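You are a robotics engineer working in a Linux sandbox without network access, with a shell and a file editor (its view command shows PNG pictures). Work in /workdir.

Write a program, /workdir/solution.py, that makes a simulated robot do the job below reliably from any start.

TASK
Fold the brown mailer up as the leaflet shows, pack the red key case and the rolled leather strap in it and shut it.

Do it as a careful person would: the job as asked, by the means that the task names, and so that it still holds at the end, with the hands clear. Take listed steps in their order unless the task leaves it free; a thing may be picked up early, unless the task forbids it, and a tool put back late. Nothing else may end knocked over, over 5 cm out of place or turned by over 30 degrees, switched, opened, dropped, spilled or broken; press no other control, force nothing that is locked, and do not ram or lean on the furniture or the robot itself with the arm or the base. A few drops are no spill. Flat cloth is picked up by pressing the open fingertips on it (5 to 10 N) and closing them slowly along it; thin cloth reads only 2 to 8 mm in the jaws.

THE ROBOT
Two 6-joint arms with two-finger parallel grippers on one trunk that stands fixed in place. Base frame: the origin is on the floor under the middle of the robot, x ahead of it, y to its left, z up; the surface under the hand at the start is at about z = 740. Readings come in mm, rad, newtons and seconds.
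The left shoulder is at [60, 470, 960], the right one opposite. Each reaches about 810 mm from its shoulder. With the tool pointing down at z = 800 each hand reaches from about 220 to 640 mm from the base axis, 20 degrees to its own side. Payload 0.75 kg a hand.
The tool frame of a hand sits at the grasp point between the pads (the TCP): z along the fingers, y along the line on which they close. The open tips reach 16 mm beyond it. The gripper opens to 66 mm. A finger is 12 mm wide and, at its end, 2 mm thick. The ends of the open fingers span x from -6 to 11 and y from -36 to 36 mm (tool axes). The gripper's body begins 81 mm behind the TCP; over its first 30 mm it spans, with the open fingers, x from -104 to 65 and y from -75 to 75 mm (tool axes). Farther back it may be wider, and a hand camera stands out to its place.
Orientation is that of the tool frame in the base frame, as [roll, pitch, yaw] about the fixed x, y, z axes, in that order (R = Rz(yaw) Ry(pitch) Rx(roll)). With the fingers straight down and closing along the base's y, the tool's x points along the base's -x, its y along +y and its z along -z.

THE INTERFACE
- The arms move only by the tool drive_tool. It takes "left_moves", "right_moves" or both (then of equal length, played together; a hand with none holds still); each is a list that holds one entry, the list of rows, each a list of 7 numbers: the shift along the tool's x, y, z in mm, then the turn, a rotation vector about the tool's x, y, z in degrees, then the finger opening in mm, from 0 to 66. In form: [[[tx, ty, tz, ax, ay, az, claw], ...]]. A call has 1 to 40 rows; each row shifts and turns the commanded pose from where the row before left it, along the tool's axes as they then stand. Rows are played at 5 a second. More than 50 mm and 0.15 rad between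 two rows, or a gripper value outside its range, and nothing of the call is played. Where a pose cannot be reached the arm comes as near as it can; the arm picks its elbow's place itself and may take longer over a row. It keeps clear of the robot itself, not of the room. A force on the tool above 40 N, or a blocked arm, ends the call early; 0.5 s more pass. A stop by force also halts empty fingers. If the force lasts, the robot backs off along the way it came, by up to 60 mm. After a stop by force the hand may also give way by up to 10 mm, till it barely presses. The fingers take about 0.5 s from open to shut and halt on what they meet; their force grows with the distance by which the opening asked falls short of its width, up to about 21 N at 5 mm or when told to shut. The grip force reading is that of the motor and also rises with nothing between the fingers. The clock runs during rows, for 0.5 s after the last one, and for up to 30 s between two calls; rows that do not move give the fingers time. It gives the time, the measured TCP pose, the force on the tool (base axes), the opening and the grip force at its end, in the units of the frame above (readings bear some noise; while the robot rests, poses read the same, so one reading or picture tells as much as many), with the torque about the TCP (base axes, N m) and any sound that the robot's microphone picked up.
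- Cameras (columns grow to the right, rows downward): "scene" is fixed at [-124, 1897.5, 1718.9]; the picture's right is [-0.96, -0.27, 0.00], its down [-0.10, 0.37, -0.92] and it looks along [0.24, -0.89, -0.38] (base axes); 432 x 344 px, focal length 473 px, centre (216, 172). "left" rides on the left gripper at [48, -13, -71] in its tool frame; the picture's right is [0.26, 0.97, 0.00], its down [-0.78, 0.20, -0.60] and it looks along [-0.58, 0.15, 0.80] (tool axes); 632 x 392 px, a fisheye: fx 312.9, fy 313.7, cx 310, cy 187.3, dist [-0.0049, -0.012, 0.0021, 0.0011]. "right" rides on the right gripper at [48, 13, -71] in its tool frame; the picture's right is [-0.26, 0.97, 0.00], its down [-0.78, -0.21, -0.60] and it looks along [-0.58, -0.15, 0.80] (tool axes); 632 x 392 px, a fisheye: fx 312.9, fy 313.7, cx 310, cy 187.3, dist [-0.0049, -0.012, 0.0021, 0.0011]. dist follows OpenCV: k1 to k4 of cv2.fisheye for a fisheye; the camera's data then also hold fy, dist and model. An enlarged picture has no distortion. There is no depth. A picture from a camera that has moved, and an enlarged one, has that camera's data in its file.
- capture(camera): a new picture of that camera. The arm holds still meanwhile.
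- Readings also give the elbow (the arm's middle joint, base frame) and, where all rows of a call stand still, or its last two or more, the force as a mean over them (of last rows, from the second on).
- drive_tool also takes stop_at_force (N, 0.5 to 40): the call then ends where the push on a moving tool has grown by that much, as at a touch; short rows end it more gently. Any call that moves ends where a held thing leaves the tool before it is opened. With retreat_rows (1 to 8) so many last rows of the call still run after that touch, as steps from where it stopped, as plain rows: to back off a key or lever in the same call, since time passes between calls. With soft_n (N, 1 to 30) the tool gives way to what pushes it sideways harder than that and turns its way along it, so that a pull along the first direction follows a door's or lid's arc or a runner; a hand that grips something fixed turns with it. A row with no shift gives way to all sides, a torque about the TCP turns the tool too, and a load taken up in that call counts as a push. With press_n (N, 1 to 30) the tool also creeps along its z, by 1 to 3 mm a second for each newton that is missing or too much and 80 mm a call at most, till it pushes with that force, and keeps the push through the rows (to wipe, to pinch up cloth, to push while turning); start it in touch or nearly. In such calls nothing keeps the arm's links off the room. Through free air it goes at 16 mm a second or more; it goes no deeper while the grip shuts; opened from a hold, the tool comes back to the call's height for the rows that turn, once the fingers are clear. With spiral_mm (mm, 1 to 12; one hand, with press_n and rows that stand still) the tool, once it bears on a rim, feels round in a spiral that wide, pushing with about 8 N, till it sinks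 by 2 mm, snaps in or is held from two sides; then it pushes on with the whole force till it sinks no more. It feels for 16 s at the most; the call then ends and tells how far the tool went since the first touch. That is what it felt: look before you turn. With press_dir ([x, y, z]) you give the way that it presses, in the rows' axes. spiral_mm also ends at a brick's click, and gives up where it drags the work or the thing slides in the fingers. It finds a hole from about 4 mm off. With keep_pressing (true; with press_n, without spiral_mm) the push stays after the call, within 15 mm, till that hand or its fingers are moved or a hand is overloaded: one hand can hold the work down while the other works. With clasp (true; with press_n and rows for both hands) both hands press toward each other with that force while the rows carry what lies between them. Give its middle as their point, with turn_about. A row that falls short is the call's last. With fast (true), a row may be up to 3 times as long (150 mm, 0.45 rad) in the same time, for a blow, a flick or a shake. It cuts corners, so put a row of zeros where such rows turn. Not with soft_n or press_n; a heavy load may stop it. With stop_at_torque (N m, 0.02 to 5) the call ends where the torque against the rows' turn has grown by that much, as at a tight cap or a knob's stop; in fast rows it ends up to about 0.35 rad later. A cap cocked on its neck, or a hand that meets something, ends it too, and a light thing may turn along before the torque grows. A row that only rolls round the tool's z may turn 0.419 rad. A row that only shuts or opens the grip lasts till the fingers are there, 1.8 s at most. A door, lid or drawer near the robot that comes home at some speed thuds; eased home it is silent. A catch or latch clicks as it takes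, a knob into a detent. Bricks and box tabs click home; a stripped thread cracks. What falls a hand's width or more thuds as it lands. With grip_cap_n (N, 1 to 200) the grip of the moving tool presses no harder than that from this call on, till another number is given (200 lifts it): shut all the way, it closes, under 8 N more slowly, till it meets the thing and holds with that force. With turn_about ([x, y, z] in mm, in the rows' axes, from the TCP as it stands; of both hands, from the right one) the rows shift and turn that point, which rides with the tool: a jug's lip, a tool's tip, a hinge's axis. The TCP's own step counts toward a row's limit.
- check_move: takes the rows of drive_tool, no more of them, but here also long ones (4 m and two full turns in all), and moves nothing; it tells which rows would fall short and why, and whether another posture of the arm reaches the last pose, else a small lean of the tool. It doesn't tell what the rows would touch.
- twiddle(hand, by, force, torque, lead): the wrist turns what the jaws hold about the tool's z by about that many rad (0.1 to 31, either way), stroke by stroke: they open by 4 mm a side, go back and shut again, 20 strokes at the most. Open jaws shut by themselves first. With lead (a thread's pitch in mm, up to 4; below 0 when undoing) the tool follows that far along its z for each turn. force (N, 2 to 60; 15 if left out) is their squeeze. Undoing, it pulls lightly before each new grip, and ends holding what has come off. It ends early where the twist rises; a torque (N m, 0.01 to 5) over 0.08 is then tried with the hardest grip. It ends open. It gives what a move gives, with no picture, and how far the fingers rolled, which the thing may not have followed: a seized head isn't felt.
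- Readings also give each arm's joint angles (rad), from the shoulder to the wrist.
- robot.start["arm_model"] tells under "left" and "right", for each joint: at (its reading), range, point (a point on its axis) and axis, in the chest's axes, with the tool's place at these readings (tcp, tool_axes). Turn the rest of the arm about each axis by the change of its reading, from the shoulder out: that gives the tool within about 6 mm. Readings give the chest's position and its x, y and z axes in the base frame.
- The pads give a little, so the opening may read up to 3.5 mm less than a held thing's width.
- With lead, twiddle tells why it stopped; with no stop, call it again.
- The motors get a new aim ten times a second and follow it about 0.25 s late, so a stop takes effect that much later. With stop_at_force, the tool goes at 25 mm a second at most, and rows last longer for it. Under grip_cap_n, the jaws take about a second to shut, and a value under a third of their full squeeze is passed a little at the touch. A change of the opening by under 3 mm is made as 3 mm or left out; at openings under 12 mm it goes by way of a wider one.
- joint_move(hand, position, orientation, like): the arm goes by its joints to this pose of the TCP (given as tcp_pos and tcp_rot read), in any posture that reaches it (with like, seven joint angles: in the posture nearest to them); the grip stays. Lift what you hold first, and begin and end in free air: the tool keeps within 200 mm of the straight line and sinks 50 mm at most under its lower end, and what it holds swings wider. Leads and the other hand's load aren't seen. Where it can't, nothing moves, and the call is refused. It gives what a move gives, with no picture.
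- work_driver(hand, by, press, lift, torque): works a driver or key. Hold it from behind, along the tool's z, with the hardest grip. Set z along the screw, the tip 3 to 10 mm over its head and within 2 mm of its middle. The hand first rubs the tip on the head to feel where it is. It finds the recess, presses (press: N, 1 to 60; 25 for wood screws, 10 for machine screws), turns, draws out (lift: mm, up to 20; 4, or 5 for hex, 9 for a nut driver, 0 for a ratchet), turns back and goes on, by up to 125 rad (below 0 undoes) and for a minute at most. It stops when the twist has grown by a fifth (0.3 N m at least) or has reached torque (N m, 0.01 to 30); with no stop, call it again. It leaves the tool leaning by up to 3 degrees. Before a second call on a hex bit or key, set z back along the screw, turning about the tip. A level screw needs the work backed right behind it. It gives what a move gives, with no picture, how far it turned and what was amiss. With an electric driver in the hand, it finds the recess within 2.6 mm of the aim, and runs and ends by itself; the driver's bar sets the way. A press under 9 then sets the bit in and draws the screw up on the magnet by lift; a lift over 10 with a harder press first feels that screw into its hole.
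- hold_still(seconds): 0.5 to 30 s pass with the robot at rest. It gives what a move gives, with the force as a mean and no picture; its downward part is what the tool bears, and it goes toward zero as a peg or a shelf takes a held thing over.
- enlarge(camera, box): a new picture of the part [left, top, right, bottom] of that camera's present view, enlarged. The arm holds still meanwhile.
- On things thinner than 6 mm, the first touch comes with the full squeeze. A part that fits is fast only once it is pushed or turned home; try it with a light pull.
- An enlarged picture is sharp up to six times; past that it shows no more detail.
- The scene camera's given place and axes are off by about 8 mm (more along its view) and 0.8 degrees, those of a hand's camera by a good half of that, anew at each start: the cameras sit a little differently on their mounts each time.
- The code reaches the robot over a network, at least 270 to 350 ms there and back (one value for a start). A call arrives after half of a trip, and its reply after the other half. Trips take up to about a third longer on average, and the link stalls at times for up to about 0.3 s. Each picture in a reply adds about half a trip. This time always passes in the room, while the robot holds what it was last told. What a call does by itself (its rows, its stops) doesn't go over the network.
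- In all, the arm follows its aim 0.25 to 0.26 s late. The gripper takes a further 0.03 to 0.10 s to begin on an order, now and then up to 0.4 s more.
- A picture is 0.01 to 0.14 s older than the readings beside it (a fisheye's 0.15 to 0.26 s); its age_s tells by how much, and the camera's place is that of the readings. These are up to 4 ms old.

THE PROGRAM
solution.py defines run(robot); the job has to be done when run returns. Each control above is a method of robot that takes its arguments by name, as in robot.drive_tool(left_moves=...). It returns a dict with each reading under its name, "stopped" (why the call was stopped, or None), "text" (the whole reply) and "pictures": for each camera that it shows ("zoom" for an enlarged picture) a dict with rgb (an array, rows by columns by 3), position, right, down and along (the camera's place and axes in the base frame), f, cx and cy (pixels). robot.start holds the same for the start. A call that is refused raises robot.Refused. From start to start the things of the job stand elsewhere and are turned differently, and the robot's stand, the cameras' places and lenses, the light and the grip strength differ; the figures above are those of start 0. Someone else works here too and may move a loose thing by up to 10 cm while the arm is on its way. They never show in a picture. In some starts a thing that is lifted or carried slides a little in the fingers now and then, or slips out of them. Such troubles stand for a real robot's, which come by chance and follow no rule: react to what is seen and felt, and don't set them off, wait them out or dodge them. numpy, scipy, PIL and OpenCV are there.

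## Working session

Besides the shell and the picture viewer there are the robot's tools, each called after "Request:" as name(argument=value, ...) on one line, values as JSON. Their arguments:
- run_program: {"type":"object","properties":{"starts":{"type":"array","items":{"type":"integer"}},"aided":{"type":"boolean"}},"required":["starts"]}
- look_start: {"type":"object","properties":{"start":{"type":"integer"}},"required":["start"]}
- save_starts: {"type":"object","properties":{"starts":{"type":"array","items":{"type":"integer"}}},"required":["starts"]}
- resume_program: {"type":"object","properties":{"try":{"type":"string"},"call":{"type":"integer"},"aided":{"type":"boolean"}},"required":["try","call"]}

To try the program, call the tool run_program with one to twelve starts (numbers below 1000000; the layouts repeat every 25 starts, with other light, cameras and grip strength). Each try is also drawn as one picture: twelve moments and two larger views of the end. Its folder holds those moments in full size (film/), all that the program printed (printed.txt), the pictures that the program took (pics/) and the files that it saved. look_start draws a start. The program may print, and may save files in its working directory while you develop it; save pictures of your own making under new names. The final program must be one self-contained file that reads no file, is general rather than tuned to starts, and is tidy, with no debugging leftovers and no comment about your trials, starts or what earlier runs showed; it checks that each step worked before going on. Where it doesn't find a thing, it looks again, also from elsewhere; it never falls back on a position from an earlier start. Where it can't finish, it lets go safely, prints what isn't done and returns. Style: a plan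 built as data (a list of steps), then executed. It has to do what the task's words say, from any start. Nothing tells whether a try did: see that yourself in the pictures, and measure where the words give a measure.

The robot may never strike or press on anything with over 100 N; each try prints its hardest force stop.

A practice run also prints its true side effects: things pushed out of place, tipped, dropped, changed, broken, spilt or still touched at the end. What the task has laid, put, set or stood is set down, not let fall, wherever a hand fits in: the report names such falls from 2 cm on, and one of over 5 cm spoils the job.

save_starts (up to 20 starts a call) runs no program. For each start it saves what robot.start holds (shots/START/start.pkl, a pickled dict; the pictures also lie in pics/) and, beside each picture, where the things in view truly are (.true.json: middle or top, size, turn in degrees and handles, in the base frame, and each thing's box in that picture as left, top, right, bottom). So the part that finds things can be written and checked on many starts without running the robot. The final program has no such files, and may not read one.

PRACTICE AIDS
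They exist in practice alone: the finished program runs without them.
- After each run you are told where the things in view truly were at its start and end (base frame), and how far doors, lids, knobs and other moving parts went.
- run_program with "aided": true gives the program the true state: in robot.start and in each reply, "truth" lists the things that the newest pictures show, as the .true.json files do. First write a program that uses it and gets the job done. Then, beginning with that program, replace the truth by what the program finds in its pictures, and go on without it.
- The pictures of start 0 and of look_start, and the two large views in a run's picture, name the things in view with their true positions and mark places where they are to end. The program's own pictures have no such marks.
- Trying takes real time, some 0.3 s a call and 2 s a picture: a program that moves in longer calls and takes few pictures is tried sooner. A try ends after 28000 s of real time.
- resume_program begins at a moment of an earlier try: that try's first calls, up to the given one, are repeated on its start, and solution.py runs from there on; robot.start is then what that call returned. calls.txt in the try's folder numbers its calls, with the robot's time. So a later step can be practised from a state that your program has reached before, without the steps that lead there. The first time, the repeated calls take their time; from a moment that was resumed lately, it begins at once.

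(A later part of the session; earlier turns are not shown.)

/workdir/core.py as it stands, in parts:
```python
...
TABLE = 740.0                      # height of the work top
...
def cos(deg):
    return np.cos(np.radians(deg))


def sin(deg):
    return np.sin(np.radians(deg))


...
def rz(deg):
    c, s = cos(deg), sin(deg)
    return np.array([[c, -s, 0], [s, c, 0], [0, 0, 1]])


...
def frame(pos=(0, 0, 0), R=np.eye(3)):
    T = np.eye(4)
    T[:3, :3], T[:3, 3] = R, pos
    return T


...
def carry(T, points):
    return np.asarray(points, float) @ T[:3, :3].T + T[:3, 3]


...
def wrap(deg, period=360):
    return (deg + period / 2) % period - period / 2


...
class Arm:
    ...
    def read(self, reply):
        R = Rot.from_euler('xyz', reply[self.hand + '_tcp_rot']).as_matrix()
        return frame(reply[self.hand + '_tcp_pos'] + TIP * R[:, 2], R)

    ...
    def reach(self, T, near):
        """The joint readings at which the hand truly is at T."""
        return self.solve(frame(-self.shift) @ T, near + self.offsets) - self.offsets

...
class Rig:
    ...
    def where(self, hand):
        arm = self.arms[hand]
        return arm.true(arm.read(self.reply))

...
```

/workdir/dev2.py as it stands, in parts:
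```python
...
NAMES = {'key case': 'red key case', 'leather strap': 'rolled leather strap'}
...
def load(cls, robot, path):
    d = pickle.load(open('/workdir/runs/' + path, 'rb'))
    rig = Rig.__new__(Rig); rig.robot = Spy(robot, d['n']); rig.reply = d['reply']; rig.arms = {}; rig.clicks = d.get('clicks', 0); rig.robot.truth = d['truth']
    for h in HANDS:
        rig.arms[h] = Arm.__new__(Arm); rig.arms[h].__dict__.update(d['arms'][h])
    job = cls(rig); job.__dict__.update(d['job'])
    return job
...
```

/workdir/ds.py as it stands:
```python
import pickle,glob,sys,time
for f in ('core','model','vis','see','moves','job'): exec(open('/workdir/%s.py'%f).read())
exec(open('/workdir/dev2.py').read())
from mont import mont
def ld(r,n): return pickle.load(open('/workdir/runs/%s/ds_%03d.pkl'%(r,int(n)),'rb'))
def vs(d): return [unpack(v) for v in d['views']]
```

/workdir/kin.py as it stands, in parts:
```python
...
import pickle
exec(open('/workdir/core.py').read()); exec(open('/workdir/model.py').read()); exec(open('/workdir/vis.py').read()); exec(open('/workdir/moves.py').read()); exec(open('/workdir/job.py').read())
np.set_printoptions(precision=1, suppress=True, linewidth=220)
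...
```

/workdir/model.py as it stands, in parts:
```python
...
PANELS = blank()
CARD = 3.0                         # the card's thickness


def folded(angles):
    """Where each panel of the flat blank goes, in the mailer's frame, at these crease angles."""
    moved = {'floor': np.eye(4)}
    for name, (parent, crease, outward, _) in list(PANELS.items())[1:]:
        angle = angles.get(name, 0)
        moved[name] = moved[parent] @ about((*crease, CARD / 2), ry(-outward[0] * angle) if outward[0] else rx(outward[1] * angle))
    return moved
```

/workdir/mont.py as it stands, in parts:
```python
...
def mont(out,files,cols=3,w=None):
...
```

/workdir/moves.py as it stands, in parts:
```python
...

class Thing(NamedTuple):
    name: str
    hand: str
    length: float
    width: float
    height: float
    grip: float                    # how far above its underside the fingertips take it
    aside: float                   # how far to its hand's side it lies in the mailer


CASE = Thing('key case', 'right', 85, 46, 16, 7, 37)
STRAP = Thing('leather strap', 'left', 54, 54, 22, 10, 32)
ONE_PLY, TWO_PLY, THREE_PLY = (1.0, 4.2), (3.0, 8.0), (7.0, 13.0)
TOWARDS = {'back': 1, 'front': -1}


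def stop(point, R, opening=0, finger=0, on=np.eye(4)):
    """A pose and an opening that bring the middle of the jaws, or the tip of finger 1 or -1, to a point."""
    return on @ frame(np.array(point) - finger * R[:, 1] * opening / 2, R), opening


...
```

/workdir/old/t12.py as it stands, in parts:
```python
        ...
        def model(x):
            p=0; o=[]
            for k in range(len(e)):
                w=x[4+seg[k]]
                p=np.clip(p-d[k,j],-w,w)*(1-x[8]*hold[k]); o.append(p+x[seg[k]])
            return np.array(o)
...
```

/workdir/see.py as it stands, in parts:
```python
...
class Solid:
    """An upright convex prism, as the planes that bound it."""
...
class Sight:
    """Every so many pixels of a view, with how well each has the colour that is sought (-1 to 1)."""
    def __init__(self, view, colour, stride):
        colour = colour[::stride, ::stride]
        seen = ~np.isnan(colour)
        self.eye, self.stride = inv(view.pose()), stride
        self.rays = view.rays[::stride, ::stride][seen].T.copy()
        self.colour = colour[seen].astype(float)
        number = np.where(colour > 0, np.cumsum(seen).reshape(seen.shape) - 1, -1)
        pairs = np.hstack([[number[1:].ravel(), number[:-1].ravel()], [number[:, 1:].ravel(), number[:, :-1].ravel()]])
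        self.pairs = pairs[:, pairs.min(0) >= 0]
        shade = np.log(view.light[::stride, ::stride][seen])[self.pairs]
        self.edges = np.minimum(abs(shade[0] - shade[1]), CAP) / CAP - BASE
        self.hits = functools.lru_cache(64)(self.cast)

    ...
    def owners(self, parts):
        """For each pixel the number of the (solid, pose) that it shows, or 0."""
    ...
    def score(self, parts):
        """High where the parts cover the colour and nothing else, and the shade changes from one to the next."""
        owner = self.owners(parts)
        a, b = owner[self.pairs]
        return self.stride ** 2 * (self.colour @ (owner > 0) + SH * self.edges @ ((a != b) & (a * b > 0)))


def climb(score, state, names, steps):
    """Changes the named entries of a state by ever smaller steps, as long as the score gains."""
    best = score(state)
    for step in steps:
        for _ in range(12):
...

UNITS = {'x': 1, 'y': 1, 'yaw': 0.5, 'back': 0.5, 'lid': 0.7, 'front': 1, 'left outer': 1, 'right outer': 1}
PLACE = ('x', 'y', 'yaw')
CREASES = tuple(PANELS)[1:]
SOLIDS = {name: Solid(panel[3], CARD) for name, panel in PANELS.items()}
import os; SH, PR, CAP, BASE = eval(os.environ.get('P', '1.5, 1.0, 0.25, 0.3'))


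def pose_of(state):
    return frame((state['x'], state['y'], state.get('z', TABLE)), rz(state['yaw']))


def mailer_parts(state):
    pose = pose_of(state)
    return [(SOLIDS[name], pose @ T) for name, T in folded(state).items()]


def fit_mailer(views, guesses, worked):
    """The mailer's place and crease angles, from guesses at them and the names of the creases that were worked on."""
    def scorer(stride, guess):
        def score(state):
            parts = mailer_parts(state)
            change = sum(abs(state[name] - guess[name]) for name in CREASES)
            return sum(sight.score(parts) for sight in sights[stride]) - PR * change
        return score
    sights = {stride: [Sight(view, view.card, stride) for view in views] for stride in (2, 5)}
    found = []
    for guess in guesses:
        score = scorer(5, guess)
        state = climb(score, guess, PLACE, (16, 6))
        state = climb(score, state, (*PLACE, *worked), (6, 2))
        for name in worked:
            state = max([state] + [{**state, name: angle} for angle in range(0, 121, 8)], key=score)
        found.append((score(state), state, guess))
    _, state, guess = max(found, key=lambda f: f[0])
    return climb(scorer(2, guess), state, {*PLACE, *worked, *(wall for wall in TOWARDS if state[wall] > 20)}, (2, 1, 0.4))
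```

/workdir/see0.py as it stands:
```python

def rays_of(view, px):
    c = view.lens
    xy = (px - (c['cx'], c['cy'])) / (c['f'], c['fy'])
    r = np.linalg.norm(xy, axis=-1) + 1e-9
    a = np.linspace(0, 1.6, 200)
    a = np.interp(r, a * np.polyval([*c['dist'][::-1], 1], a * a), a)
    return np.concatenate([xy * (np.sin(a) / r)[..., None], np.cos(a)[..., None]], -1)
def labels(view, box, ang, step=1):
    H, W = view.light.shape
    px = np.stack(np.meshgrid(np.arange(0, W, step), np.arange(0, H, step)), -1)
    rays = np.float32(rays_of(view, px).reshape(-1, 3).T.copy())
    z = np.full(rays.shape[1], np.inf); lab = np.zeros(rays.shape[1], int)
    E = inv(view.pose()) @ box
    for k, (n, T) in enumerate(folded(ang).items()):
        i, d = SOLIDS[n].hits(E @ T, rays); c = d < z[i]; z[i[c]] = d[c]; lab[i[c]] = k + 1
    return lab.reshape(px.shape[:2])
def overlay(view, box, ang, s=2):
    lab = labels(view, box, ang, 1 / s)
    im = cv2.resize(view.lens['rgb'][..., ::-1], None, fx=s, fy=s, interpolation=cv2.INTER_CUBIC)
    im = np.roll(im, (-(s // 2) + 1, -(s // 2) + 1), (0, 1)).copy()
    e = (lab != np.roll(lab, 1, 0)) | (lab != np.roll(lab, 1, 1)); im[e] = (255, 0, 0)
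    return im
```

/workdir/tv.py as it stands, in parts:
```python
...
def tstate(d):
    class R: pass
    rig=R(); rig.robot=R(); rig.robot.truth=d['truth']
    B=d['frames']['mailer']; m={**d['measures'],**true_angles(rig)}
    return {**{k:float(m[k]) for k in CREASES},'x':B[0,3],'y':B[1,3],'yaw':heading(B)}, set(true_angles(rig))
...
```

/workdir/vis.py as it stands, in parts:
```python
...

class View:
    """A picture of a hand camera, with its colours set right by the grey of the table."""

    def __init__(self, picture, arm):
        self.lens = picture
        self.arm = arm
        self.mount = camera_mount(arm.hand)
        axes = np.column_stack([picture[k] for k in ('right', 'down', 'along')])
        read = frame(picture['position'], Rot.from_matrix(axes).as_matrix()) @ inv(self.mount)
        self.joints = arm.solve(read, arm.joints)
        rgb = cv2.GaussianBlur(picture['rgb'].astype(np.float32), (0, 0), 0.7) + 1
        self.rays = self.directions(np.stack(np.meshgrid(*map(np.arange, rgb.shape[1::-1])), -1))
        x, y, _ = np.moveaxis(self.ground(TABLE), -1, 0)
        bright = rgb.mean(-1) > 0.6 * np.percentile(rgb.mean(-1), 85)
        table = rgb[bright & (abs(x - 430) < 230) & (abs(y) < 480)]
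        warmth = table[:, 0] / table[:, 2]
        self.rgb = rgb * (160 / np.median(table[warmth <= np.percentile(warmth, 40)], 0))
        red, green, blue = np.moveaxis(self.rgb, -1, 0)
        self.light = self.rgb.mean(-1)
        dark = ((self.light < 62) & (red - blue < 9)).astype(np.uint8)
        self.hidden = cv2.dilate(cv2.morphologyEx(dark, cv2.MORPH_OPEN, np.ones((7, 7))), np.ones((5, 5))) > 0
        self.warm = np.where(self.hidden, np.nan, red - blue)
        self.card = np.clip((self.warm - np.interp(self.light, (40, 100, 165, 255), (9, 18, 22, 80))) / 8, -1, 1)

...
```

View /workdir/pics/a.png

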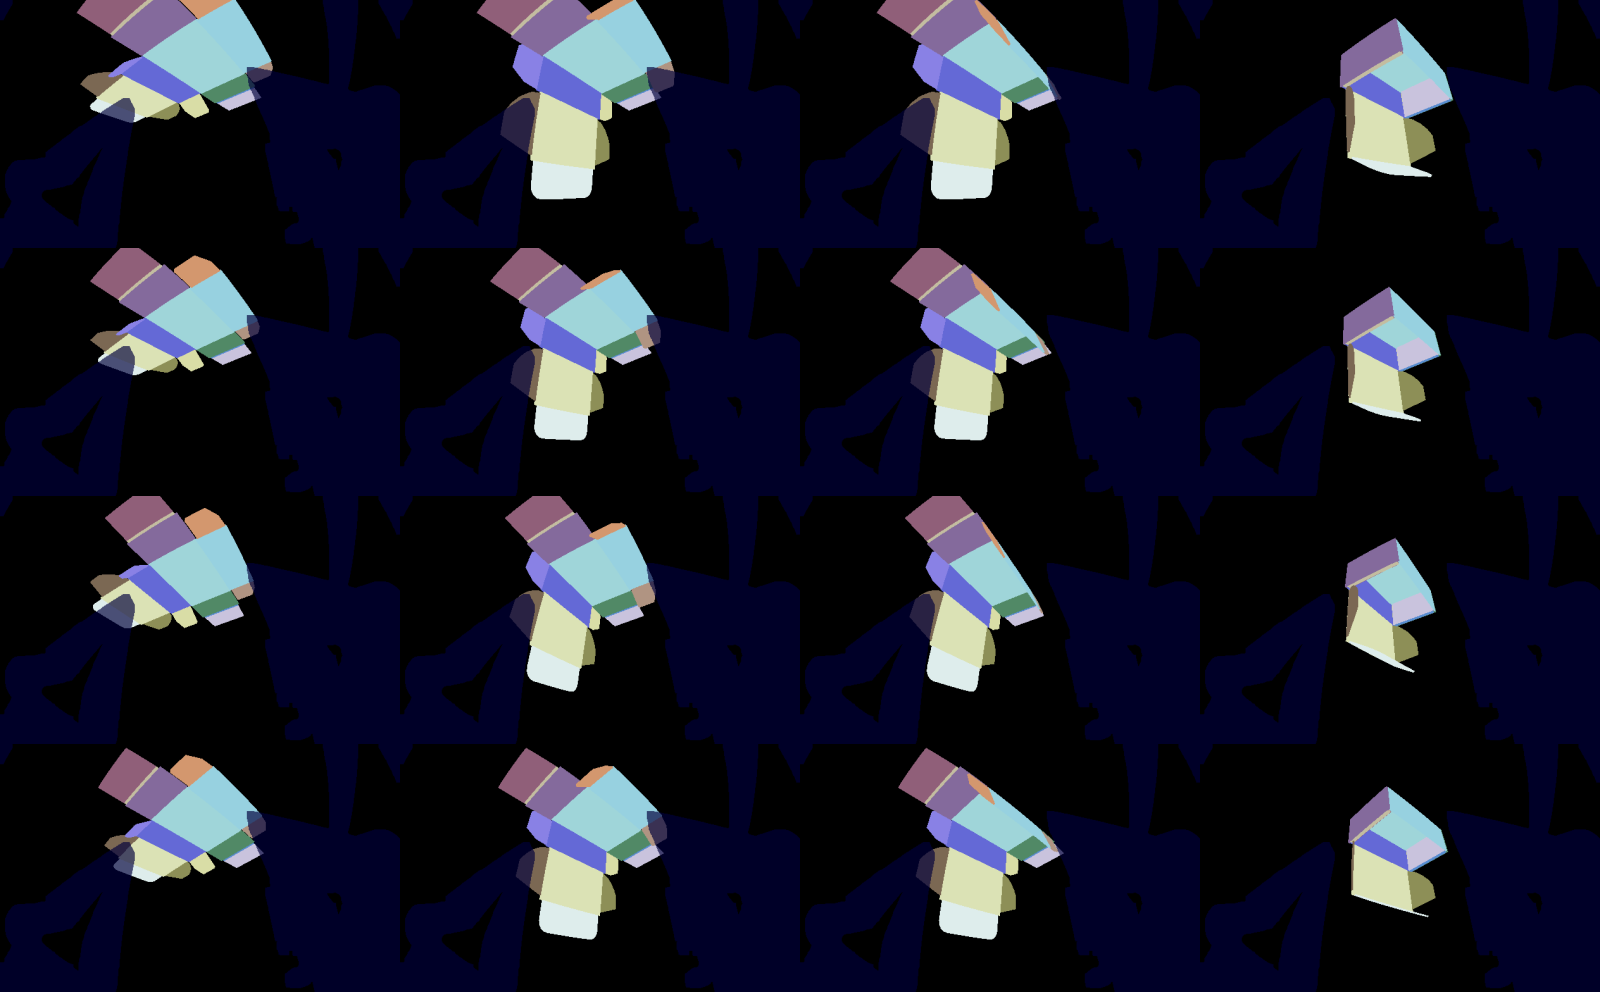

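```bash
cd /workdir && python3 - <<'EOF'
__name__='x'
exec(open('/workdir/tv.py').read())
def ring(l,w,r): return [(sx*(l/2-r)+r*cos(a),sy*(w/2-r)+r*sin(a)) for sx,sy,a0 in((1,1,0),(-1,1,90),(-1,-1,180),(1,-1,270)) for a in a0+np.arange(0,91,22.5)]
TS={'key case':Solid(ring(85,46,5),16),'leather strap':Solid(ring(54,54,27),22)}
ims=[]
for r,ns in (('061_start7',(37,330,350)),('058_start3',(37,356,378)),('061_start5',(37,)),('053_start1',(37,)),('053_start5',(37,)),('058_start16',(37,))):
  for n in ns:
    try: d=ld(r,n)
    except Exception as e: d=[x for x in (pickle.load(open(f,'rb')) for f in sorted(glob.glob('runs/'+r+'/ds_*'))[:3]) if x['tag']=='park'][0]
    t,_=tstate(d); T={x['name']:x for x in d['truth']}
    for v in vs(d):
        S=Sight(v,np.where(v.hidden,np.nan,1.0),1)
        parts=mailer_parts(t); k0=len(parts)
        for k,nm in NAMES.items():
            c=T[nm]['centre']; parts.append((TS[k],d['G']@frame((c[0],c[1],740+(3 if abs(c[1])<150 else 0)),rz(T[nm]['yaw']))))
        o=np.zeros(v.light.shape,np.uint8); o[~v.hidden]=S.owners(parts)
        hsv=cv2.cvtColor(np.float32(v.rgb/255),cv2.COLOR_RGB2HSV); H=wrap(hsv[...,0]); out=''
        for nm,m in (('card',(o>0)&(o<=k0)),('floor',o==1),('case',o==k0+1),('strap',o==k0+2)):
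            m=cv2.erode(m.astype(np.uint8),np.ones((5,5)))>0
            if m.sum()>60: out+=' | %s H%s S%s'%(nm,np.percentile(H[m],(5,50,90)).astype(int),(100*np.percentile(hsv[...,1][m],(10,50,95))).astype(int))
        print(r[4:],n,v.arm.hand[0],out)
        if n in (350,378): ims+=[cv2.resize(np.clip(v.rgb[...,::-1]*1.4,0,255).astype(np.uint8)[20:220,220:440],None,fx=2,fy=2),cv2.resize(cv2.applyColorMap(np.clip((H+10)*5,0,255).astype(np.uint8),cv2.COLORMAP_JET)[20:220,220:440],None,fx=2,fy=2)]
mont('pics/a.png',ims,4)
EOF
```

```text
start7 37 l  | card H[26 27 30] S[28 30 31] | case H[-3 -2  1] S[55 60 64]
start7 37 r  | card H[25 27 30] S[29 31 33] | floor H[25 26 27] S[29 30 32] | case H[-4 -3 -2] S[58 62 65]
start7 330 l  | card H[31 34 35] S[39 40 42]
start7 350 l  | card H[23 31 33] S[29 32 47] | floor H[17 19 23] S[31 53 77] | case H[-3 -2  3] S[62 66 70]
start7 350 r  | card H[22 30 41] S[29 32 37] | floor H[17 20 27] S[21 39 60] | case H[-3 -2  0] S[59 63 68]
start3 37 l  | card H[26 28 30] S[29 31 32]
start3 37 r  | card H[24 27 29] S[30 32 33] | floor H[23 26 28] S[29 31 33] | case H[-6 -4 -2] S[59 63 66]
start3 356 l  | card H[28 33 35] S[38 40 50] | case H[-3 -1 21] S[61 64 66]
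start3 378 l  | card H[23 29 32] S[29 32 49] | floor H[16 18 22] S[31 55 78] | case H[-4 -2  7] S[63 67 73]
start3 378 r  | card H[21 29 40] S[29 32 40] | floor H[15 18 26] S[23 45 63] | case H[-4 -2  0] S[58 63 69]
start5 37 l  | card H[22 23 24] S[33 34 35] | case H[-3 -2  4] S[59 61 69]
start5 37 r  | card H[24 26 27] S[31 32 33] | floor H[23 25 26] S[31 32 33] | case H[-4 -3 -2] S[59 63 67]Traceback (most recent call last):
  File "<stdin>", line 10, in <module>
  File "<string>", line 7, in tstate
KeyError: 'flap'
```

View /workdir/pics/a.png

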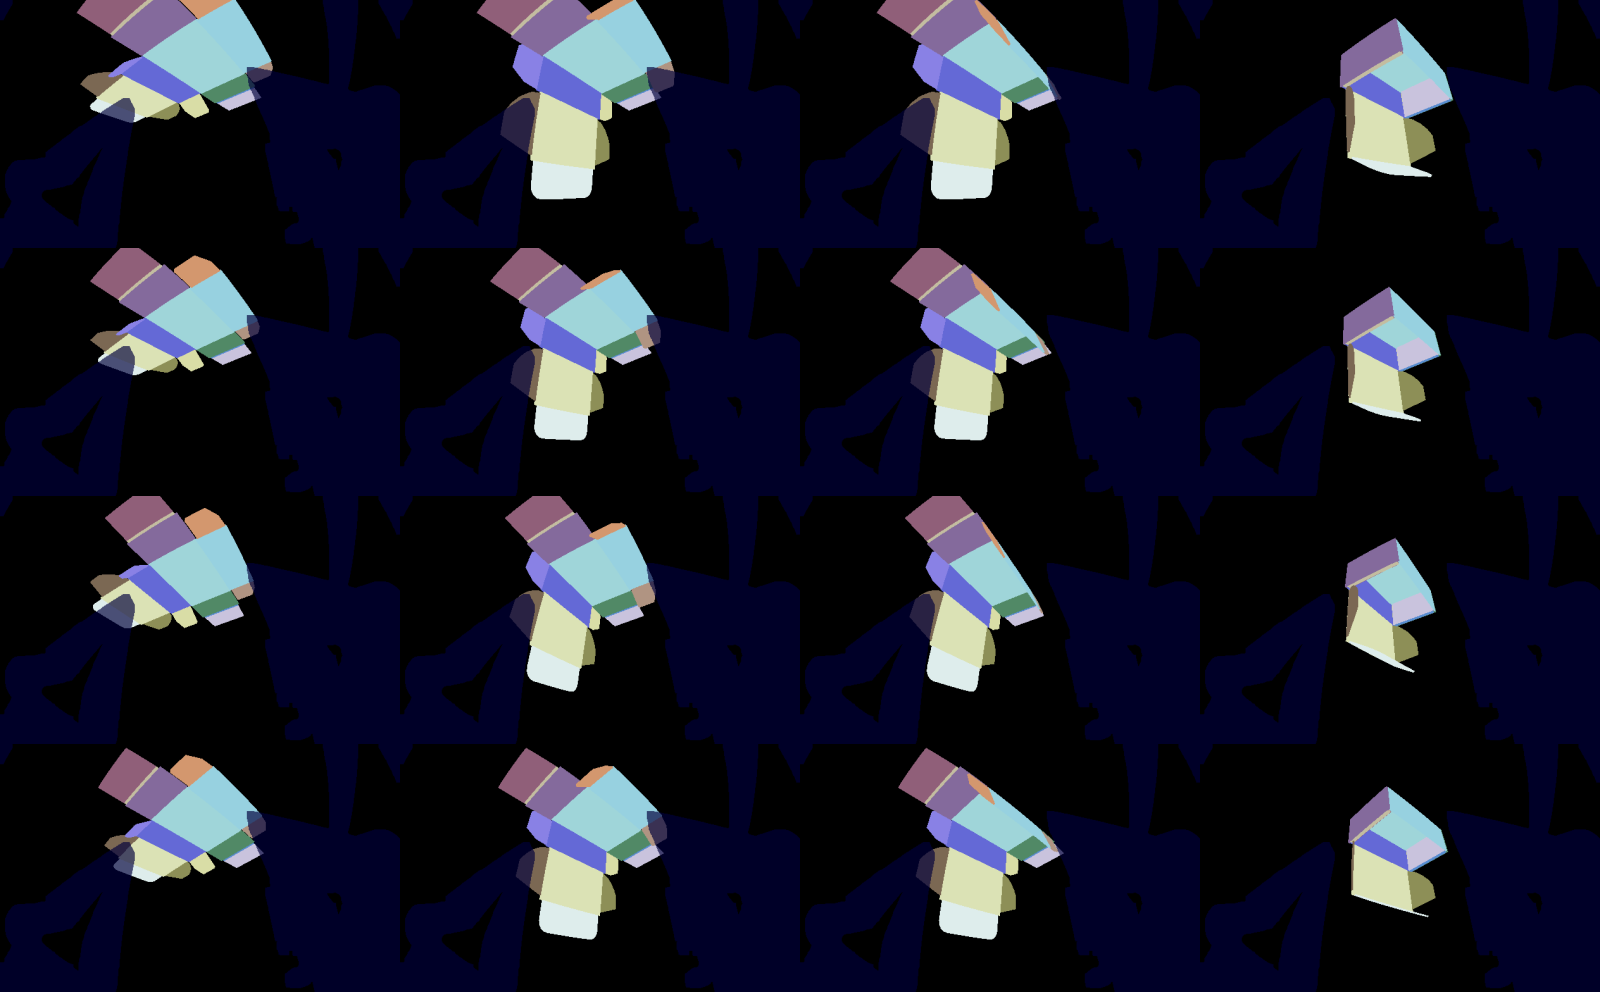

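```bash
cd /workdir && sed -i "s/m={\*\*d\['measures'\]/m={**dict.fromkeys(CREASES,0),**d['measures']/" tv.py && python3 - <<'EOF'
__name__='x'
exec(open('/workdir/tv.py').read())
def ring(l,w,r): return [(np.sign(cos(a))*(l/2-r)+r*cos(a),np.sign(sin(a))*(w/2-r)+r*sin(a)) for a in range(9,360,18)]
TS={'key case':Solid(ring(85,46,5),16),'leather strap':Solid(ring(54,54,27),22)}
ims=[]
for r,ns in (('061_start7',(37,330,350)),('058_start3',(37,356,378)),('061_start5',(37,)),('053_start1',(37,)),('053_start5',(37,)),('058_start16',(37,))):
  for n in ns:
    try: d=ld(r,n)
    except Exception as e: d=[x for x in (pickle.load(open(f,'rb')) for f in sorted(glob.glob('runs/'+r+'/ds_*'))[:3]) if x['tag']=='park'][0]
    t,_=tstate(d); T={x['name']:x for x in d['truth']}
    for v in vs(d):
        S=Sight(v,np.where(v.hidden,np.nan,1.0),1)
        parts=mailer_parts(t); k0=len(parts)
        for k,nm in NAMES.items():
            c=T[nm]['centre'] if nm in T else (0,900); parts.append((TS[k],d['G']@frame((c[0],c[1],740+(3 if abs(c[1])<150 else 0)),rz(T[nm]['yaw'] if nm in T else 0))))
        o=np.zeros(v.light.shape,np.uint8); o[~v.hidden]=S.owners(parts)
        hsv=cv2.cvtColor(np.float32(v.rgb/255),cv2.COLOR_RGB2HSV); H=wrap(hsv[...,0]); out=''
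        for nm,m in (('floor',o==1),('strap',o==k0+2)):
            m=cv2.erode(m.astype(np.uint8),np.ones((3,3)))>0
            if m.sum()>60: out+=' | %s H%s S%s L%s'%(nm,np.percentile(H[m],(5,50,90)).astype(int),(100*np.percentile(hsv[...,1][m],(10,50,95))).astype(int),np.percentile(v.light[m],(10,50,90)).astype(int))
        print(r[4:],n,v.arm.hand[0],out)
        if n in (350,378): ims+=[cv2.resize(np.clip(v.rgb[...,::-1]*1.4,0,255).astype(np.uint8)[20:220,220:440],None,fx=2,fy=2),cv2.resize(cv2.applyColorMap(np.clip((H+10)*5,0,255).astype(np.uint8),cv2.COLORMAP_JET)[20:220,220:440],None,fx=2,fy=2)]
mont('pics/a.png',ims,4)
EOF
```

```text
start7 37 l  | strap H[11 18 20] S[26 50 54] L[53 67 77]
start7 37 r  | floor H[25 26 27] S[28 30 32] L[135 149 152]
start7 330 l  | strap H[11 17 20] S[28 41 49] L[47 60 74]
start7 350 l  | floor H[20 23 25] S[29 32 35] L[70 81 90] | strap H[17 18 19] S[50 55 77] L[26 60 67]
start7 350 r  | floor H[19 21 23] S[29 32 33] L[ 71  86 101] | strap H[17 18 27] S[20 53 61] L[38 63 75]
start3 37 l  | strap H[13 18 20] S[29 50 54] L[54 66 76]
start3 37 r  | floor H[23 26 28] S[29 31 33] L[137 147 153]
start3 356 l  | strap H[13 17 21] S[29 40 47] L[49 60 72]
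start3 378 l  | floor H[19 22 25] S[29 31 33] L[70 79 88] | strap H[16 18 20] S[51 56 78] L[29 60 70]
start3 378 r  | floor H[18 21 23] S[30 32 34] L[69 81 95] | strap H[15 18 27] S[23 53 64] L[34 60 72]
start5 37 l  | strap H[14 16 19] S[29 52 57] L[50 71 83]
start5 37 r  | floor H[23 25 26] S[30 32 33] L[142 151 157]
start1 37 l  | floor H[21 23 23] S[29 32 33] L[143 159 163] | strap H[-6 14 17] S[13 43 48] L[63 78 94]
start1 37 r  | floor H[24 26 26] S[29 30 31] L[137 145 149]
start5 37 l  | strap H[14 16 19] S[30 52 56] L[50 70 81]
start5 37 r  | floor H[23 25 26] S[30 31 32] L[142 151 157]
start16 37 l  | strap H[ 6 16 18] S[26 50 54] L[55 70 83]
start16 37 r  | floor H[23 25 26] S[30 32 33] L[147 153 156] | strap H[19 21 35] S[15 47 59] L[ 54  71 132]
```

View /workdir/pics/a.png

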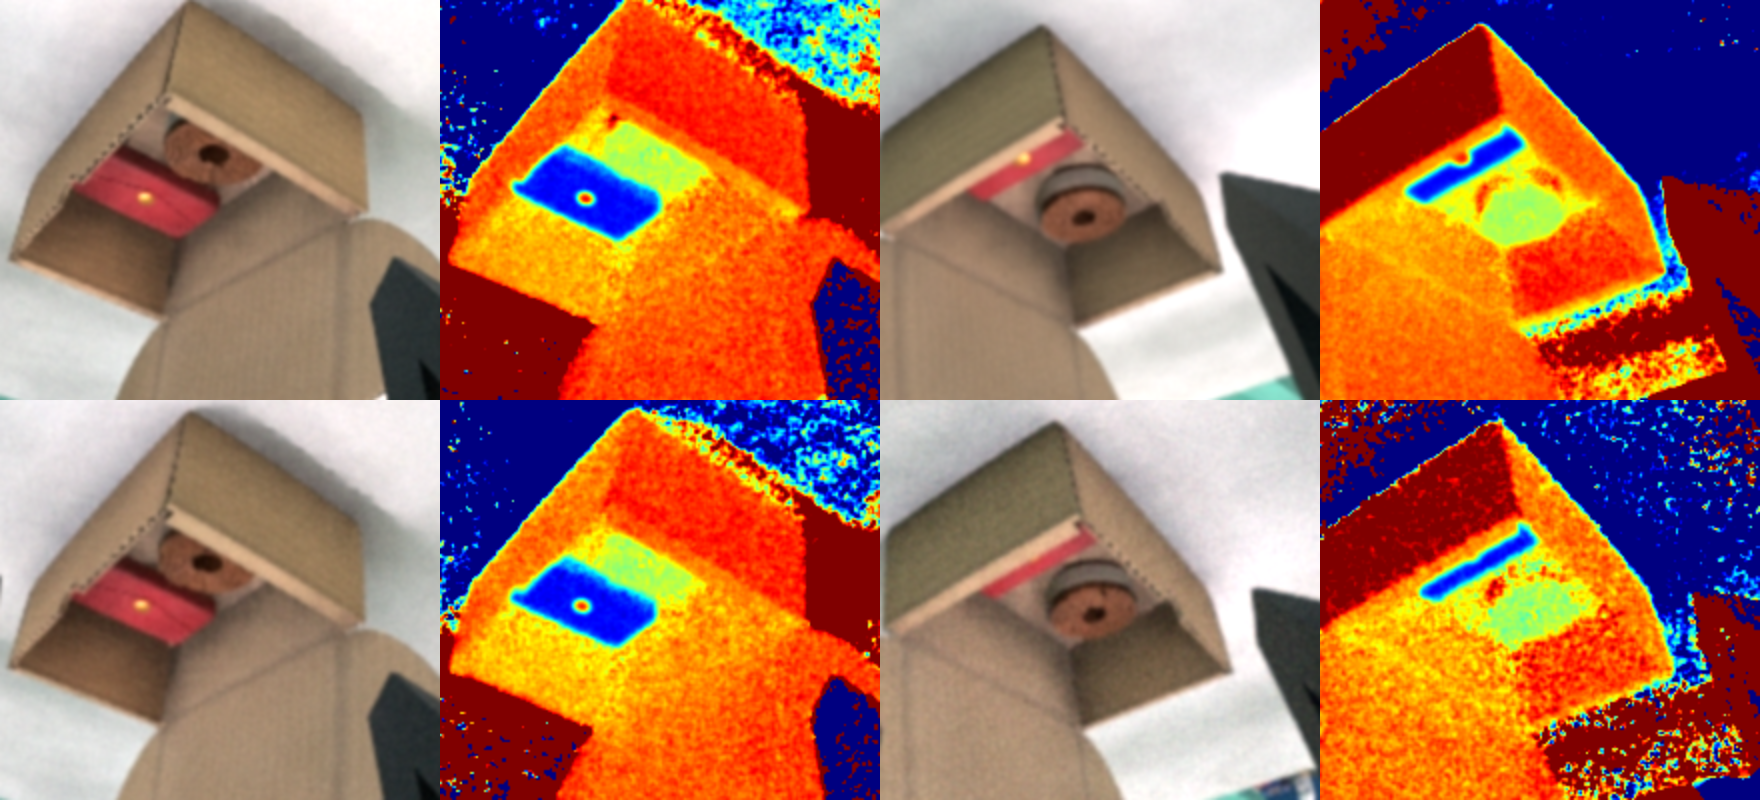

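```bash
cd /workdir && grep -h misfit runs/0[56]*/log.txt | sed 's/.*misfit//' | sort -n | tr '\n' ' '; grep -l "no fit" runs/0[56]*/printed.txt | wc -l; grep -h "no fit" runs/0[56]*/printed.txt | sort | uniq -c; python3 - <<'EOF'
s=open('/workdir/see.py').read()
a=s.index("UNITS = {")
s=s[:a]+'''UNITS = {'x': 1, 'y': 1, 'yaw': 0.5, 'back': 0.5, 'lid': 0.7, 'front': 1, 'left outer': 1, 'right outer': 1}
PLACE = ('x', 'y', 'yaw')
SOLIDS = {name: Solid(panel[3], CARD) for name, panel in PANELS.items()}


def pose_of(state, z=TABLE):
    return frame((state['x'], state['y'], z), rz(state['yaw']))


def mailer_parts(state):
    pose = pose_of(state)
    return [(SOLIDS[name], pose @ T) for name, T in folded(state).items()]


def fit_mailer(views, guesses, worked):
    """The mailer's place and crease angles, from guesses at them and the names of the creases that were worked on;
    None if what fits best is not card all over."""
    def scorer(stride, guess):
        def score(state):
            parts = mailer_parts(state)
            return sum(sight.score(parts) for sight in sights[stride]) - sum(abs(state[c] - guess[c]) for c in CREASES)
        return score
    sights = {stride: [Sight(view, view.card, stride) for view in views] for stride in (2, 5)}
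    found = []
    for guess in guesses:
        score = scorer(5, guess)
        state = climb(score, guess, PLACE, (16, 6))
        state = climb(score, state, (*PLACE, *worked), (6, 2))
        for name in worked:
            state = max([state] + [{**state, name: angle} for angle in range(0, 121, 8)], key=score)
        found.append((score(state), state, guess))
    _, state, guess = max(found, key=lambda f: f[0])
    standing = [wall for wall in TOWARDS if state[wall] > 20 and wall not in worked]
    state = climb(scorer(2, guess), state, (*PLACE, *worked, *standing), (2, 1, 0.4))
    cover = min(sight.cover(mailer_parts(state)) for sight in sights[2])
    fit_mailer.cover = cover
    return state if cover > 0.9 else None


def find_thing(view, thing):
    """Where a thing lies, as x, y and yaw; None if the view doesn't show it."""
    red, green, blue = np.moveaxis(cv2.GaussianBlur(view.rgb, (0, 0), 1.2), -1, 0)
    redness, hue = (red - green) / (red + 3), 60 * (green - blue) / np.maximum(red - blue, 1)
    within = [np.minimum(value - low, high - value) / soft
              for value, (low, high), soft in ((redness, thing.redness, 0.04), (hue, thing.hue, 2))]
    colour = np.where(view.hidden, np.nan, np.clip(np.minimum(*within), -1, 1))
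    ground = view.ground(TABLE + thing.height)
    area = abs(np.cross(*np.gradient(ground, axis=(0, 1)))[..., 2]) * on_table(ground)
    blobs = cv2.connectedComponents(cv2.morphologyEx(np.uint8(colour > 0), cv2.MORPH_OPEN, np.ones((5, 5))))[1]
    sizes = np.bincount(blobs.ravel(), (area * (blobs > 0)).ravel())
    if sizes.max() < 0.3 * thing.length * thing.width:
        return None
    x, y, _ = np.average(ground, (0, 1), (area * (blobs == sizes.argmax()))[..., None] * np.ones(3))
    sight = Sight(view, colour, 1)
    solid = Solid([(np.sign(cos(a)) * (thing.length / 2 - thing.corner) + thing.corner * cos(a),
                    np.sign(sin(a)) * (thing.width / 2 - thing.corner) + thing.corner * sin(a))
                   for a in range(9, 360, 18)], thing.coloured)

    def parts(state):
        return [(solid, pose_of(state, TABLE + thing.height - thing.coloured))]

    def score(state):
        return sight.score(parts(state))
    state = max(({'x': x, 'y': y, 'yaw': yaw} for yaw in range(0, 180, 10)), key=score)
    state = climb(score, state, PLACE, (4, 2, 1, 0.4))
    find_thing.cover = (sight.cover(parts(state)), sizes.max() / thing.length / thing.width)
    return state if sight.cover(parts(state)) > 0.5 else None
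'''
s=s.replace("CAP) / CAP - BASE","0.25) / 0.25 - 0.3").replace("SH * self.edges","1.5 * self.edges")
s=s.replace('''((a != b) & (a * b > 0)))
''','''((a != b) & (a * b > 0)))

    def cover(self, parts):
        """The share of the parts' pixels that have the colour."""
        colour = self.colour[self.owners(parts) > 0]
        return (colour > 0).sum() / (len(colour) + 5)
''')
open('/workdir/see.py','w').write(s)

s=open('/workdir/model.py').read()
s=s.replace('''CARD = 3.0                         # the card's thickness
''','''CREASES = tuple(PANELS)[1:]        # each is named after the panel that it carries
CARD = 3.0                         # the card's thickness
TOWARDS = {'back': 1, 'front': -1}
''')
s+='''

class Thing(NamedTuple):
    name: str
    hand: str
    length: float
    width: float
    height: float
    corner: float                  # the radius of its corners
    coloured: float                # how far down from its top it has its colour
    redness: tuple
    hue: tuple
    grip: float                    # how far above its underside the fingertips take it
    aside: float                   # how far to its hand's side it is to lie in the mailer


CASE = Thing('key case', 'right', 85, 46, 16, 5, 15, (0.42, 1.1), (-25, 9), 6, 37)
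STRAP = Thing('leather strap', 'left', 54, 54, 22, 27, 3, (0.235, 0.5), (7, 22.5), 8, 32)
THINGS = (CASE, STRAP)
'''
open('/workdir/model.py','w').write(s)

s=open('/workdir/vis.py').read()
s=s.replace('''        x, y, _ = np.moveaxis(self.ground(TABLE), -1, 0)
''','').replace("table = rgb[bright & (abs(x - 430) < 230) & (abs(y) < 480)]","table = rgb[bright & on_table(self.ground(TABLE))]")
s=s.replace('''class View:''','''def on_table(points):
    """Which points lie over the part of the table that the hands reach."""
    return (abs(points[..., 0] - 400) < 230) & (abs(points[..., 1]) < 580)


class View:''')
open('/workdir/vis.py','w').write(s)

s=open('/workdir/moves.py').read()
a=s.index('class Thing(NamedTuple)'); b=s.index('ONE_PLY, TWO_PLY')
s=s[:a]+s[b:]
s=s.replace("TOWARDS = {'back': 1, 'front': -1}\n","")
open('/workdir/moves.py','w').write(s)
EOF
cat > tt.py <<'EOF'
__name__='x'
exec(open('/workdir/tv.py').read())
for r in sorted(glob.glob('runs/05[7-8]*')+glob.glob('runs/061*')+glob.glob('runs/053*')):
  for f in sorted(glob.glob(r+'/ds_*.pkl')):
    d=pickle.load(open(f,'rb'))
    if not(d['tag'] in ('park','key case','leather strap') or d['tag']=='look' and d['index'] in (11,12,13,14)): continue
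    T={x['name']:x for x in d['truth']}; o=''
    for v in vs(d):
      for th in THINGS:
        if d['tag']!='look' and th.hand!=v.arm.hand: continue
        find_thing.cover=(0,0); t0=time.time(); s=find_thing(v,th); t=T.get(NAMES[th.name])
        if t is None: o+=' | notruth %s'%(s,); continue
        c=carry(d['G'],t['centre']); o+=' | %s%s%s '%(v.arm.hand[0],th.name[0].upper(),'in' if abs(c[1])<100 else '')
        o+=('None' if s is None else '%.0f %.0f %.0f'%(s['x']-c[0],s['y']-c[1],wrap(s['yaw']-t['yaw'],180)*(th is CASE)))+' (%.2f %.1f)'%find_thing.cover
    print(r[6:],f[-7:-4],d['tag'][:4],o,'%.1fs'%(time.time()-t0))
EOF
OMP_NUM_THREADS=1 python3 tt.py | awk '{k=$0; sub(/^[^ ]+ [^ ]+ /,"",k); sub(/[0-9.]+s$/,"",k); if (k!=p) print; p=k}'
```

```text
 0.48  0.49  0.50  0.51  0.51  0.51  0.52  0.52  0.52  0.54  0.55  0.59  0.59  0.61  0.62  0.62  0.63  0.66  0.66  0.69  0.71  0.73 0
53_start0 037 park  | lL -5 1 -0 (0.88 0.7) | rK 6 0 -1 (0.84 0.9) 0.2s
53_start1 037 park  | lL 3 1 -0 (0.86 0.7) | rK -4 -3 -1 (0.93 0.4) 0.3s
53_start2 037 park  | lL -5 -0 -0 (0.87 0.7) | rK 3 -2 2 (0.82 0.9) 0.2s
53_start3 037 park  | lL -4 1 -0 (0.88 0.7) | rK 2 -2 1 (0.82 0.9) 0.2s
53_start4 037 park  | lL -8 0 -0 (0.90 0.7) | rK 5 -1 -1 (0.87 0.9) 0.2s
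53_start5 037 park  | lL -2 1 -0 (0.92 0.7) | rK 0 -2 -0 (0.83 0.9) 0.2s
57_start0 037 park  | lL -5 1 -0 (0.89 0.7) | rK 6 1 -1 (0.84 0.9) 0.2s
57_start17 037 park  | lL -3 0 -0 (0.90 0.7) | rK 3 -0 -0 (0.82 0.9) 0.2s
57_start2 037 park  | lL -3 0 -0 (0.88 0.7) | rK 4 -2 1 (0.82 0.9) 0.1s
58_start16 037 park  | lL -5 2 -0 (0.89 0.7) | rK -2 -3 2 (0.87 0.7) 0.2s
58_start3 037 park  | lL -3 1 -0 (0.88 0.7) | rK 3 -2 1 (0.82 0.9) 0.1s
58_start3 334 key   | rK 2 1 0 (0.89 0.9) 0.3s
58_start3 339 key   | rK 1 1 0 (0.89 0.9) 0.4s
58_start3 354 look  | lKin 10 -7 1 (0.77 1.1) | lL None (0.00 0.0) | rKin None (0.00 0.0) | rL None (0.00 0.0) 0.0s
58_start3 356 leat  | lL -4 -0 -0 (0.80 0.5) 0.2s
58_start3 360 leat  | lL -4 -0 -0 (0.75 0.5) 0.2s
58_start3 378 look  | lKin 9 -9 -2 (0.79 1.1) | lLin 4 -13 -0 (0.72 0.6) | rKin None (0.00 0.0) | rLin -1 4 -0 (0.99 0.9) 0.1s
58_start3 406 look  | lKin 10 -8 -1 (0.77 1.1) | lLin 3 -14 -0 (0.73 0.6) | rKin None (0.00 0.0) | rLin 1 3 -0 (0.99 1.0) 0.1s
58_start4 037 park  | lL -9 1 -0 (0.89 0.7) | rK 5 -2 -1 (0.87 0.9) 0.2s
61_start1 037 park  | lL 2 1 -0 (0.90 0.7) | rK -4 -3 -2 (0.93 0.4) 0.2s
61_start5 037 park  | lL -1 0 -0 (0.93 0.7) | rK -2 -1 0 (0.84 0.9) 0.2s
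61_start5 308 look  | lK -9 5 6 (0.81 0.5) | lL None (0.00 0.0) | rK None (0.00 0.0) | rL None (0.00 0.0) 0.0s
61_start5 310 key   | rK -2 0 -0 (0.90 0.9) 0.3s
61_start5 315 key   | rK -3 1 -1 (0.90 0.9) 0.4s
61_start5 332 look  | lKin 10 -9 2 (0.80 1.1) | lL 57 -399 -0 (0.91 1.0) | rKin None (0.26 0.3) | rL None (0.00 0.0) 0.0s
61_start5 334 leat  | lL -0 -0 -0 (0.91 0.6) 0.2s
61_start5 339 leat  | lL 1 0 -0 (0.85 0.6) 0.2s
61_start5 348 look  | lKin 12 -8 2 (0.79 1.1) | lL 27 -255 -0 (0.73 0.7) | rKin None (0.26 0.3) | rL None (0.00 0.0) 0.1s
61_start5 350 leat  | lL 22 -258 -0 (0.77 1.0) 0.2s
61_start5 355 leat  | lL -1 -1 -0 (0.85 0.6) 0.4s
61_start5 364 look  | lKin 13 -9 2 (0.80 1.1) | lL 23 -263 -0 (0.83 0.8) | rKin None (0.26 0.3) | rL None (0.00 0.0) 0.0s
61_start5 366 leat  | lL 22 -263 -0 (0.77 0.9) 0.1s
61_start5 371 leat  | lL -1 -1 -0 (0.84 0.6) 0.2s
61_start5 380 look  | lKin 12 -9 2 (0.79 1.1) | lL 25 -259 -0 (0.75 0.7) | rKin None (0.27 0.3) | rL None (0.00 0.0) 0.0s
61_start5 382 leat  | lL 23 -259 -0 (0.72 0.8) 0.1s
61_start5 387 leat  | lL -1 -0 -0 (0.87 0.6) 0.2s
61_start5 396 look  | lKin 10 -9 2 (0.79 1.1) | lL 20 -263 0 (0.80 0.9) | rKin None (0.24 0.3) | rL None (0.00 0.0) 0.0s
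61_start5 398 leat  | lL 24 -262 -0 (0.76 0.9) 0.2s
61_start5 403 leat  | lL -1 -1 -0 (0.85 0.6) 0.3s
61_start5 412 look  | lKin 12 -9 -0 (0.79 1.1) | lL -1 1 -0 (0.94 0.5) | rKin None (0.27 0.3) | rL None (0.50 0.3) 0.2s
61_start6 037 park  | lL 2 1 -0 (0.90 0.7) | rK -0 -2 -2 (0.83 0.9) 0.2s
61_start6 308 look  | lK None (0.00 0.0) | lL None (0.00 0.0) | rK None (0.00 0.0) | rL None (0.00 0.0) 0.1s
61_start6 310 key   | rK -0 1 -2 (0.91 0.9) 0.4s
61_start6 313 key   | rK -0 1 -2 (0.90 0.9) 0.7s
61_start6 330 look  | lKin 11 -10 0 (0.82 1.2) | lL None (0.00 0.0) | rKin None (0.36 0.4) | rL None (0.00 0.0) 0.1s
61_start6 332 leat  | lL 2 -1 -0 (0.73 0.5) 0.2s
61_start6 337 leat  | lL 4 4 -0 (0.62 0.4) 0.3s
61_start6 346 look  | lKin 11 -10 1 (0.83 1.2) | lL 0 1 -0 (0.96 0.6) | rKin None (0.35 0.4) | rL None (0.00 0.0) 0.1s
61_start6 348 leat  | lL 25 -256 -0 (0.79 0.9) 0.2s
61_start6 351 leat  | lL 29 -257 -0 (0.87 0.6) 0.2s
61_start6 360 look  | lKin 10 -10 0 (0.83 1.2) | lL -0 0 -0 (0.96 0.6) | rKin None (0.36 0.4) | rL None (0.00 0.0) 0.1s
61_start6 362 leat  | lL 28 -279 -0 (0.74 1.1) 0.2s
61_start6 367 leat  | lL 0 0 -0 (0.72 0.5) 0.3s
61_start6 376 look  | lKin 8 -9 2 (0.83 1.2) | lL 1 1 -0 (0.97 0.5) | rKin None (0.35 0.4) | rL None (0.00 0.0) 0.1s
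61_start6 378 leat  | lL 33 -257 -0 (0.74 1.1) 0.3s
61_start6 381 leat  | lL 1 1 -0 (0.64 0.3) 0.4s
61_start6 390 look  | lKin 10 -9 1 (0.83 1.2) | lL 17 -258 -0 (0.68 0.6) | rKin None (0.36 0.4) | rL None (0.00 0.0) 0.1s
61_start6 392 leat  | lL 26 -257 -0 (0.70 1.0) 0.2s
61_start6 394 leat  | lL 1 1 -0 (0.76 0.5) 0.4s
61_start6 403 look  | lKin 10 -10 -1 (0.84 1.2) | lL 0 0 -0 (0.97 0.5) | rKin None (0.35 0.4) | rL None (0.00 0.0) 0.1s
61_start7 037 park  | lL -3 2 -0 (0.85 0.7) | rK -4 -1 0 (0.84 0.9) 0.2s
61_start7 307 look  | lK -10 18 -36 (0.77 0.4) | lL None (0.00 0.0) | rK None (0.00 0.0) | rL None (0.00 0.0) 0.1s
61_start7 309 key   | rK -3 -1 -0 (0.89 0.8) 0.5s
61_start7 313 key   | rK -2 -1 0 (0.88 0.8) 0.4s
61_start7 328 look  | lKin 9 -6 2 (0.80 1.1) | lL None (0.00 0.0) | rKin None (0.00 0.0) | rL None (0.00 0.0) 0.0s
61_start7 330 leat  | lL -3 -1 -0 (0.79 0.5) 0.3s
61_start7 333 leat  | lL -3 -1 -0 (0.68 0.4) 0.4s
61_start7 350 look  | lKin 7 -5 1 (0.81 1.1) | lLin 0 -11 -0 (0.75 0.6) | rKin None (0.00 0.0) | rLin 2 4 -0 (0.99 0.9) 0.2s
61_start7 374 look  | lKin 6 -6 -0 (0.79 1.1) | lLin 1 -11 -0 (0.77 0.7) | rKin None (0.00 0.0) | rLin 2 4 -0 (0.99 1.0) 0.2s
```

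```bash
cd /workdir && python3 - <<'EOF'
__name__='x'
exec(open('/workdir/tv.py').read())
ims=[]
for r,n,k in (('061_start5',348,0),('061_start5',350,0),('061_start6',381,0),('061_start7',350,0),('061_start7',350,1),('061_start6',390,0)):
    v=vs(ld(r,n))[k]
    red, green, blue = np.moveaxis(cv2.GaussianBlur(v.rgb, (0, 0), 1.2), -1, 0)
    redness, hue = (red - green) / (red + 3), 60 * (green - blue) / np.maximum(red - blue, 1)
    J=lambda a,lo,hi: cv2.applyColorMap(np.clip((a-lo)/(hi-lo)*255,0,255).astype(np.uint8),cv2.COLORMAP_JET)
    ims+=[x[:260,180:632] for x in (np.clip(v.rgb[...,::-1]*1.4,0,255).astype(np.uint8),J(redness,0.1,0.5),J(hue,5,35))]
mont('pics/a.png',ims,3)
EOF
```

```text
(no output)
```

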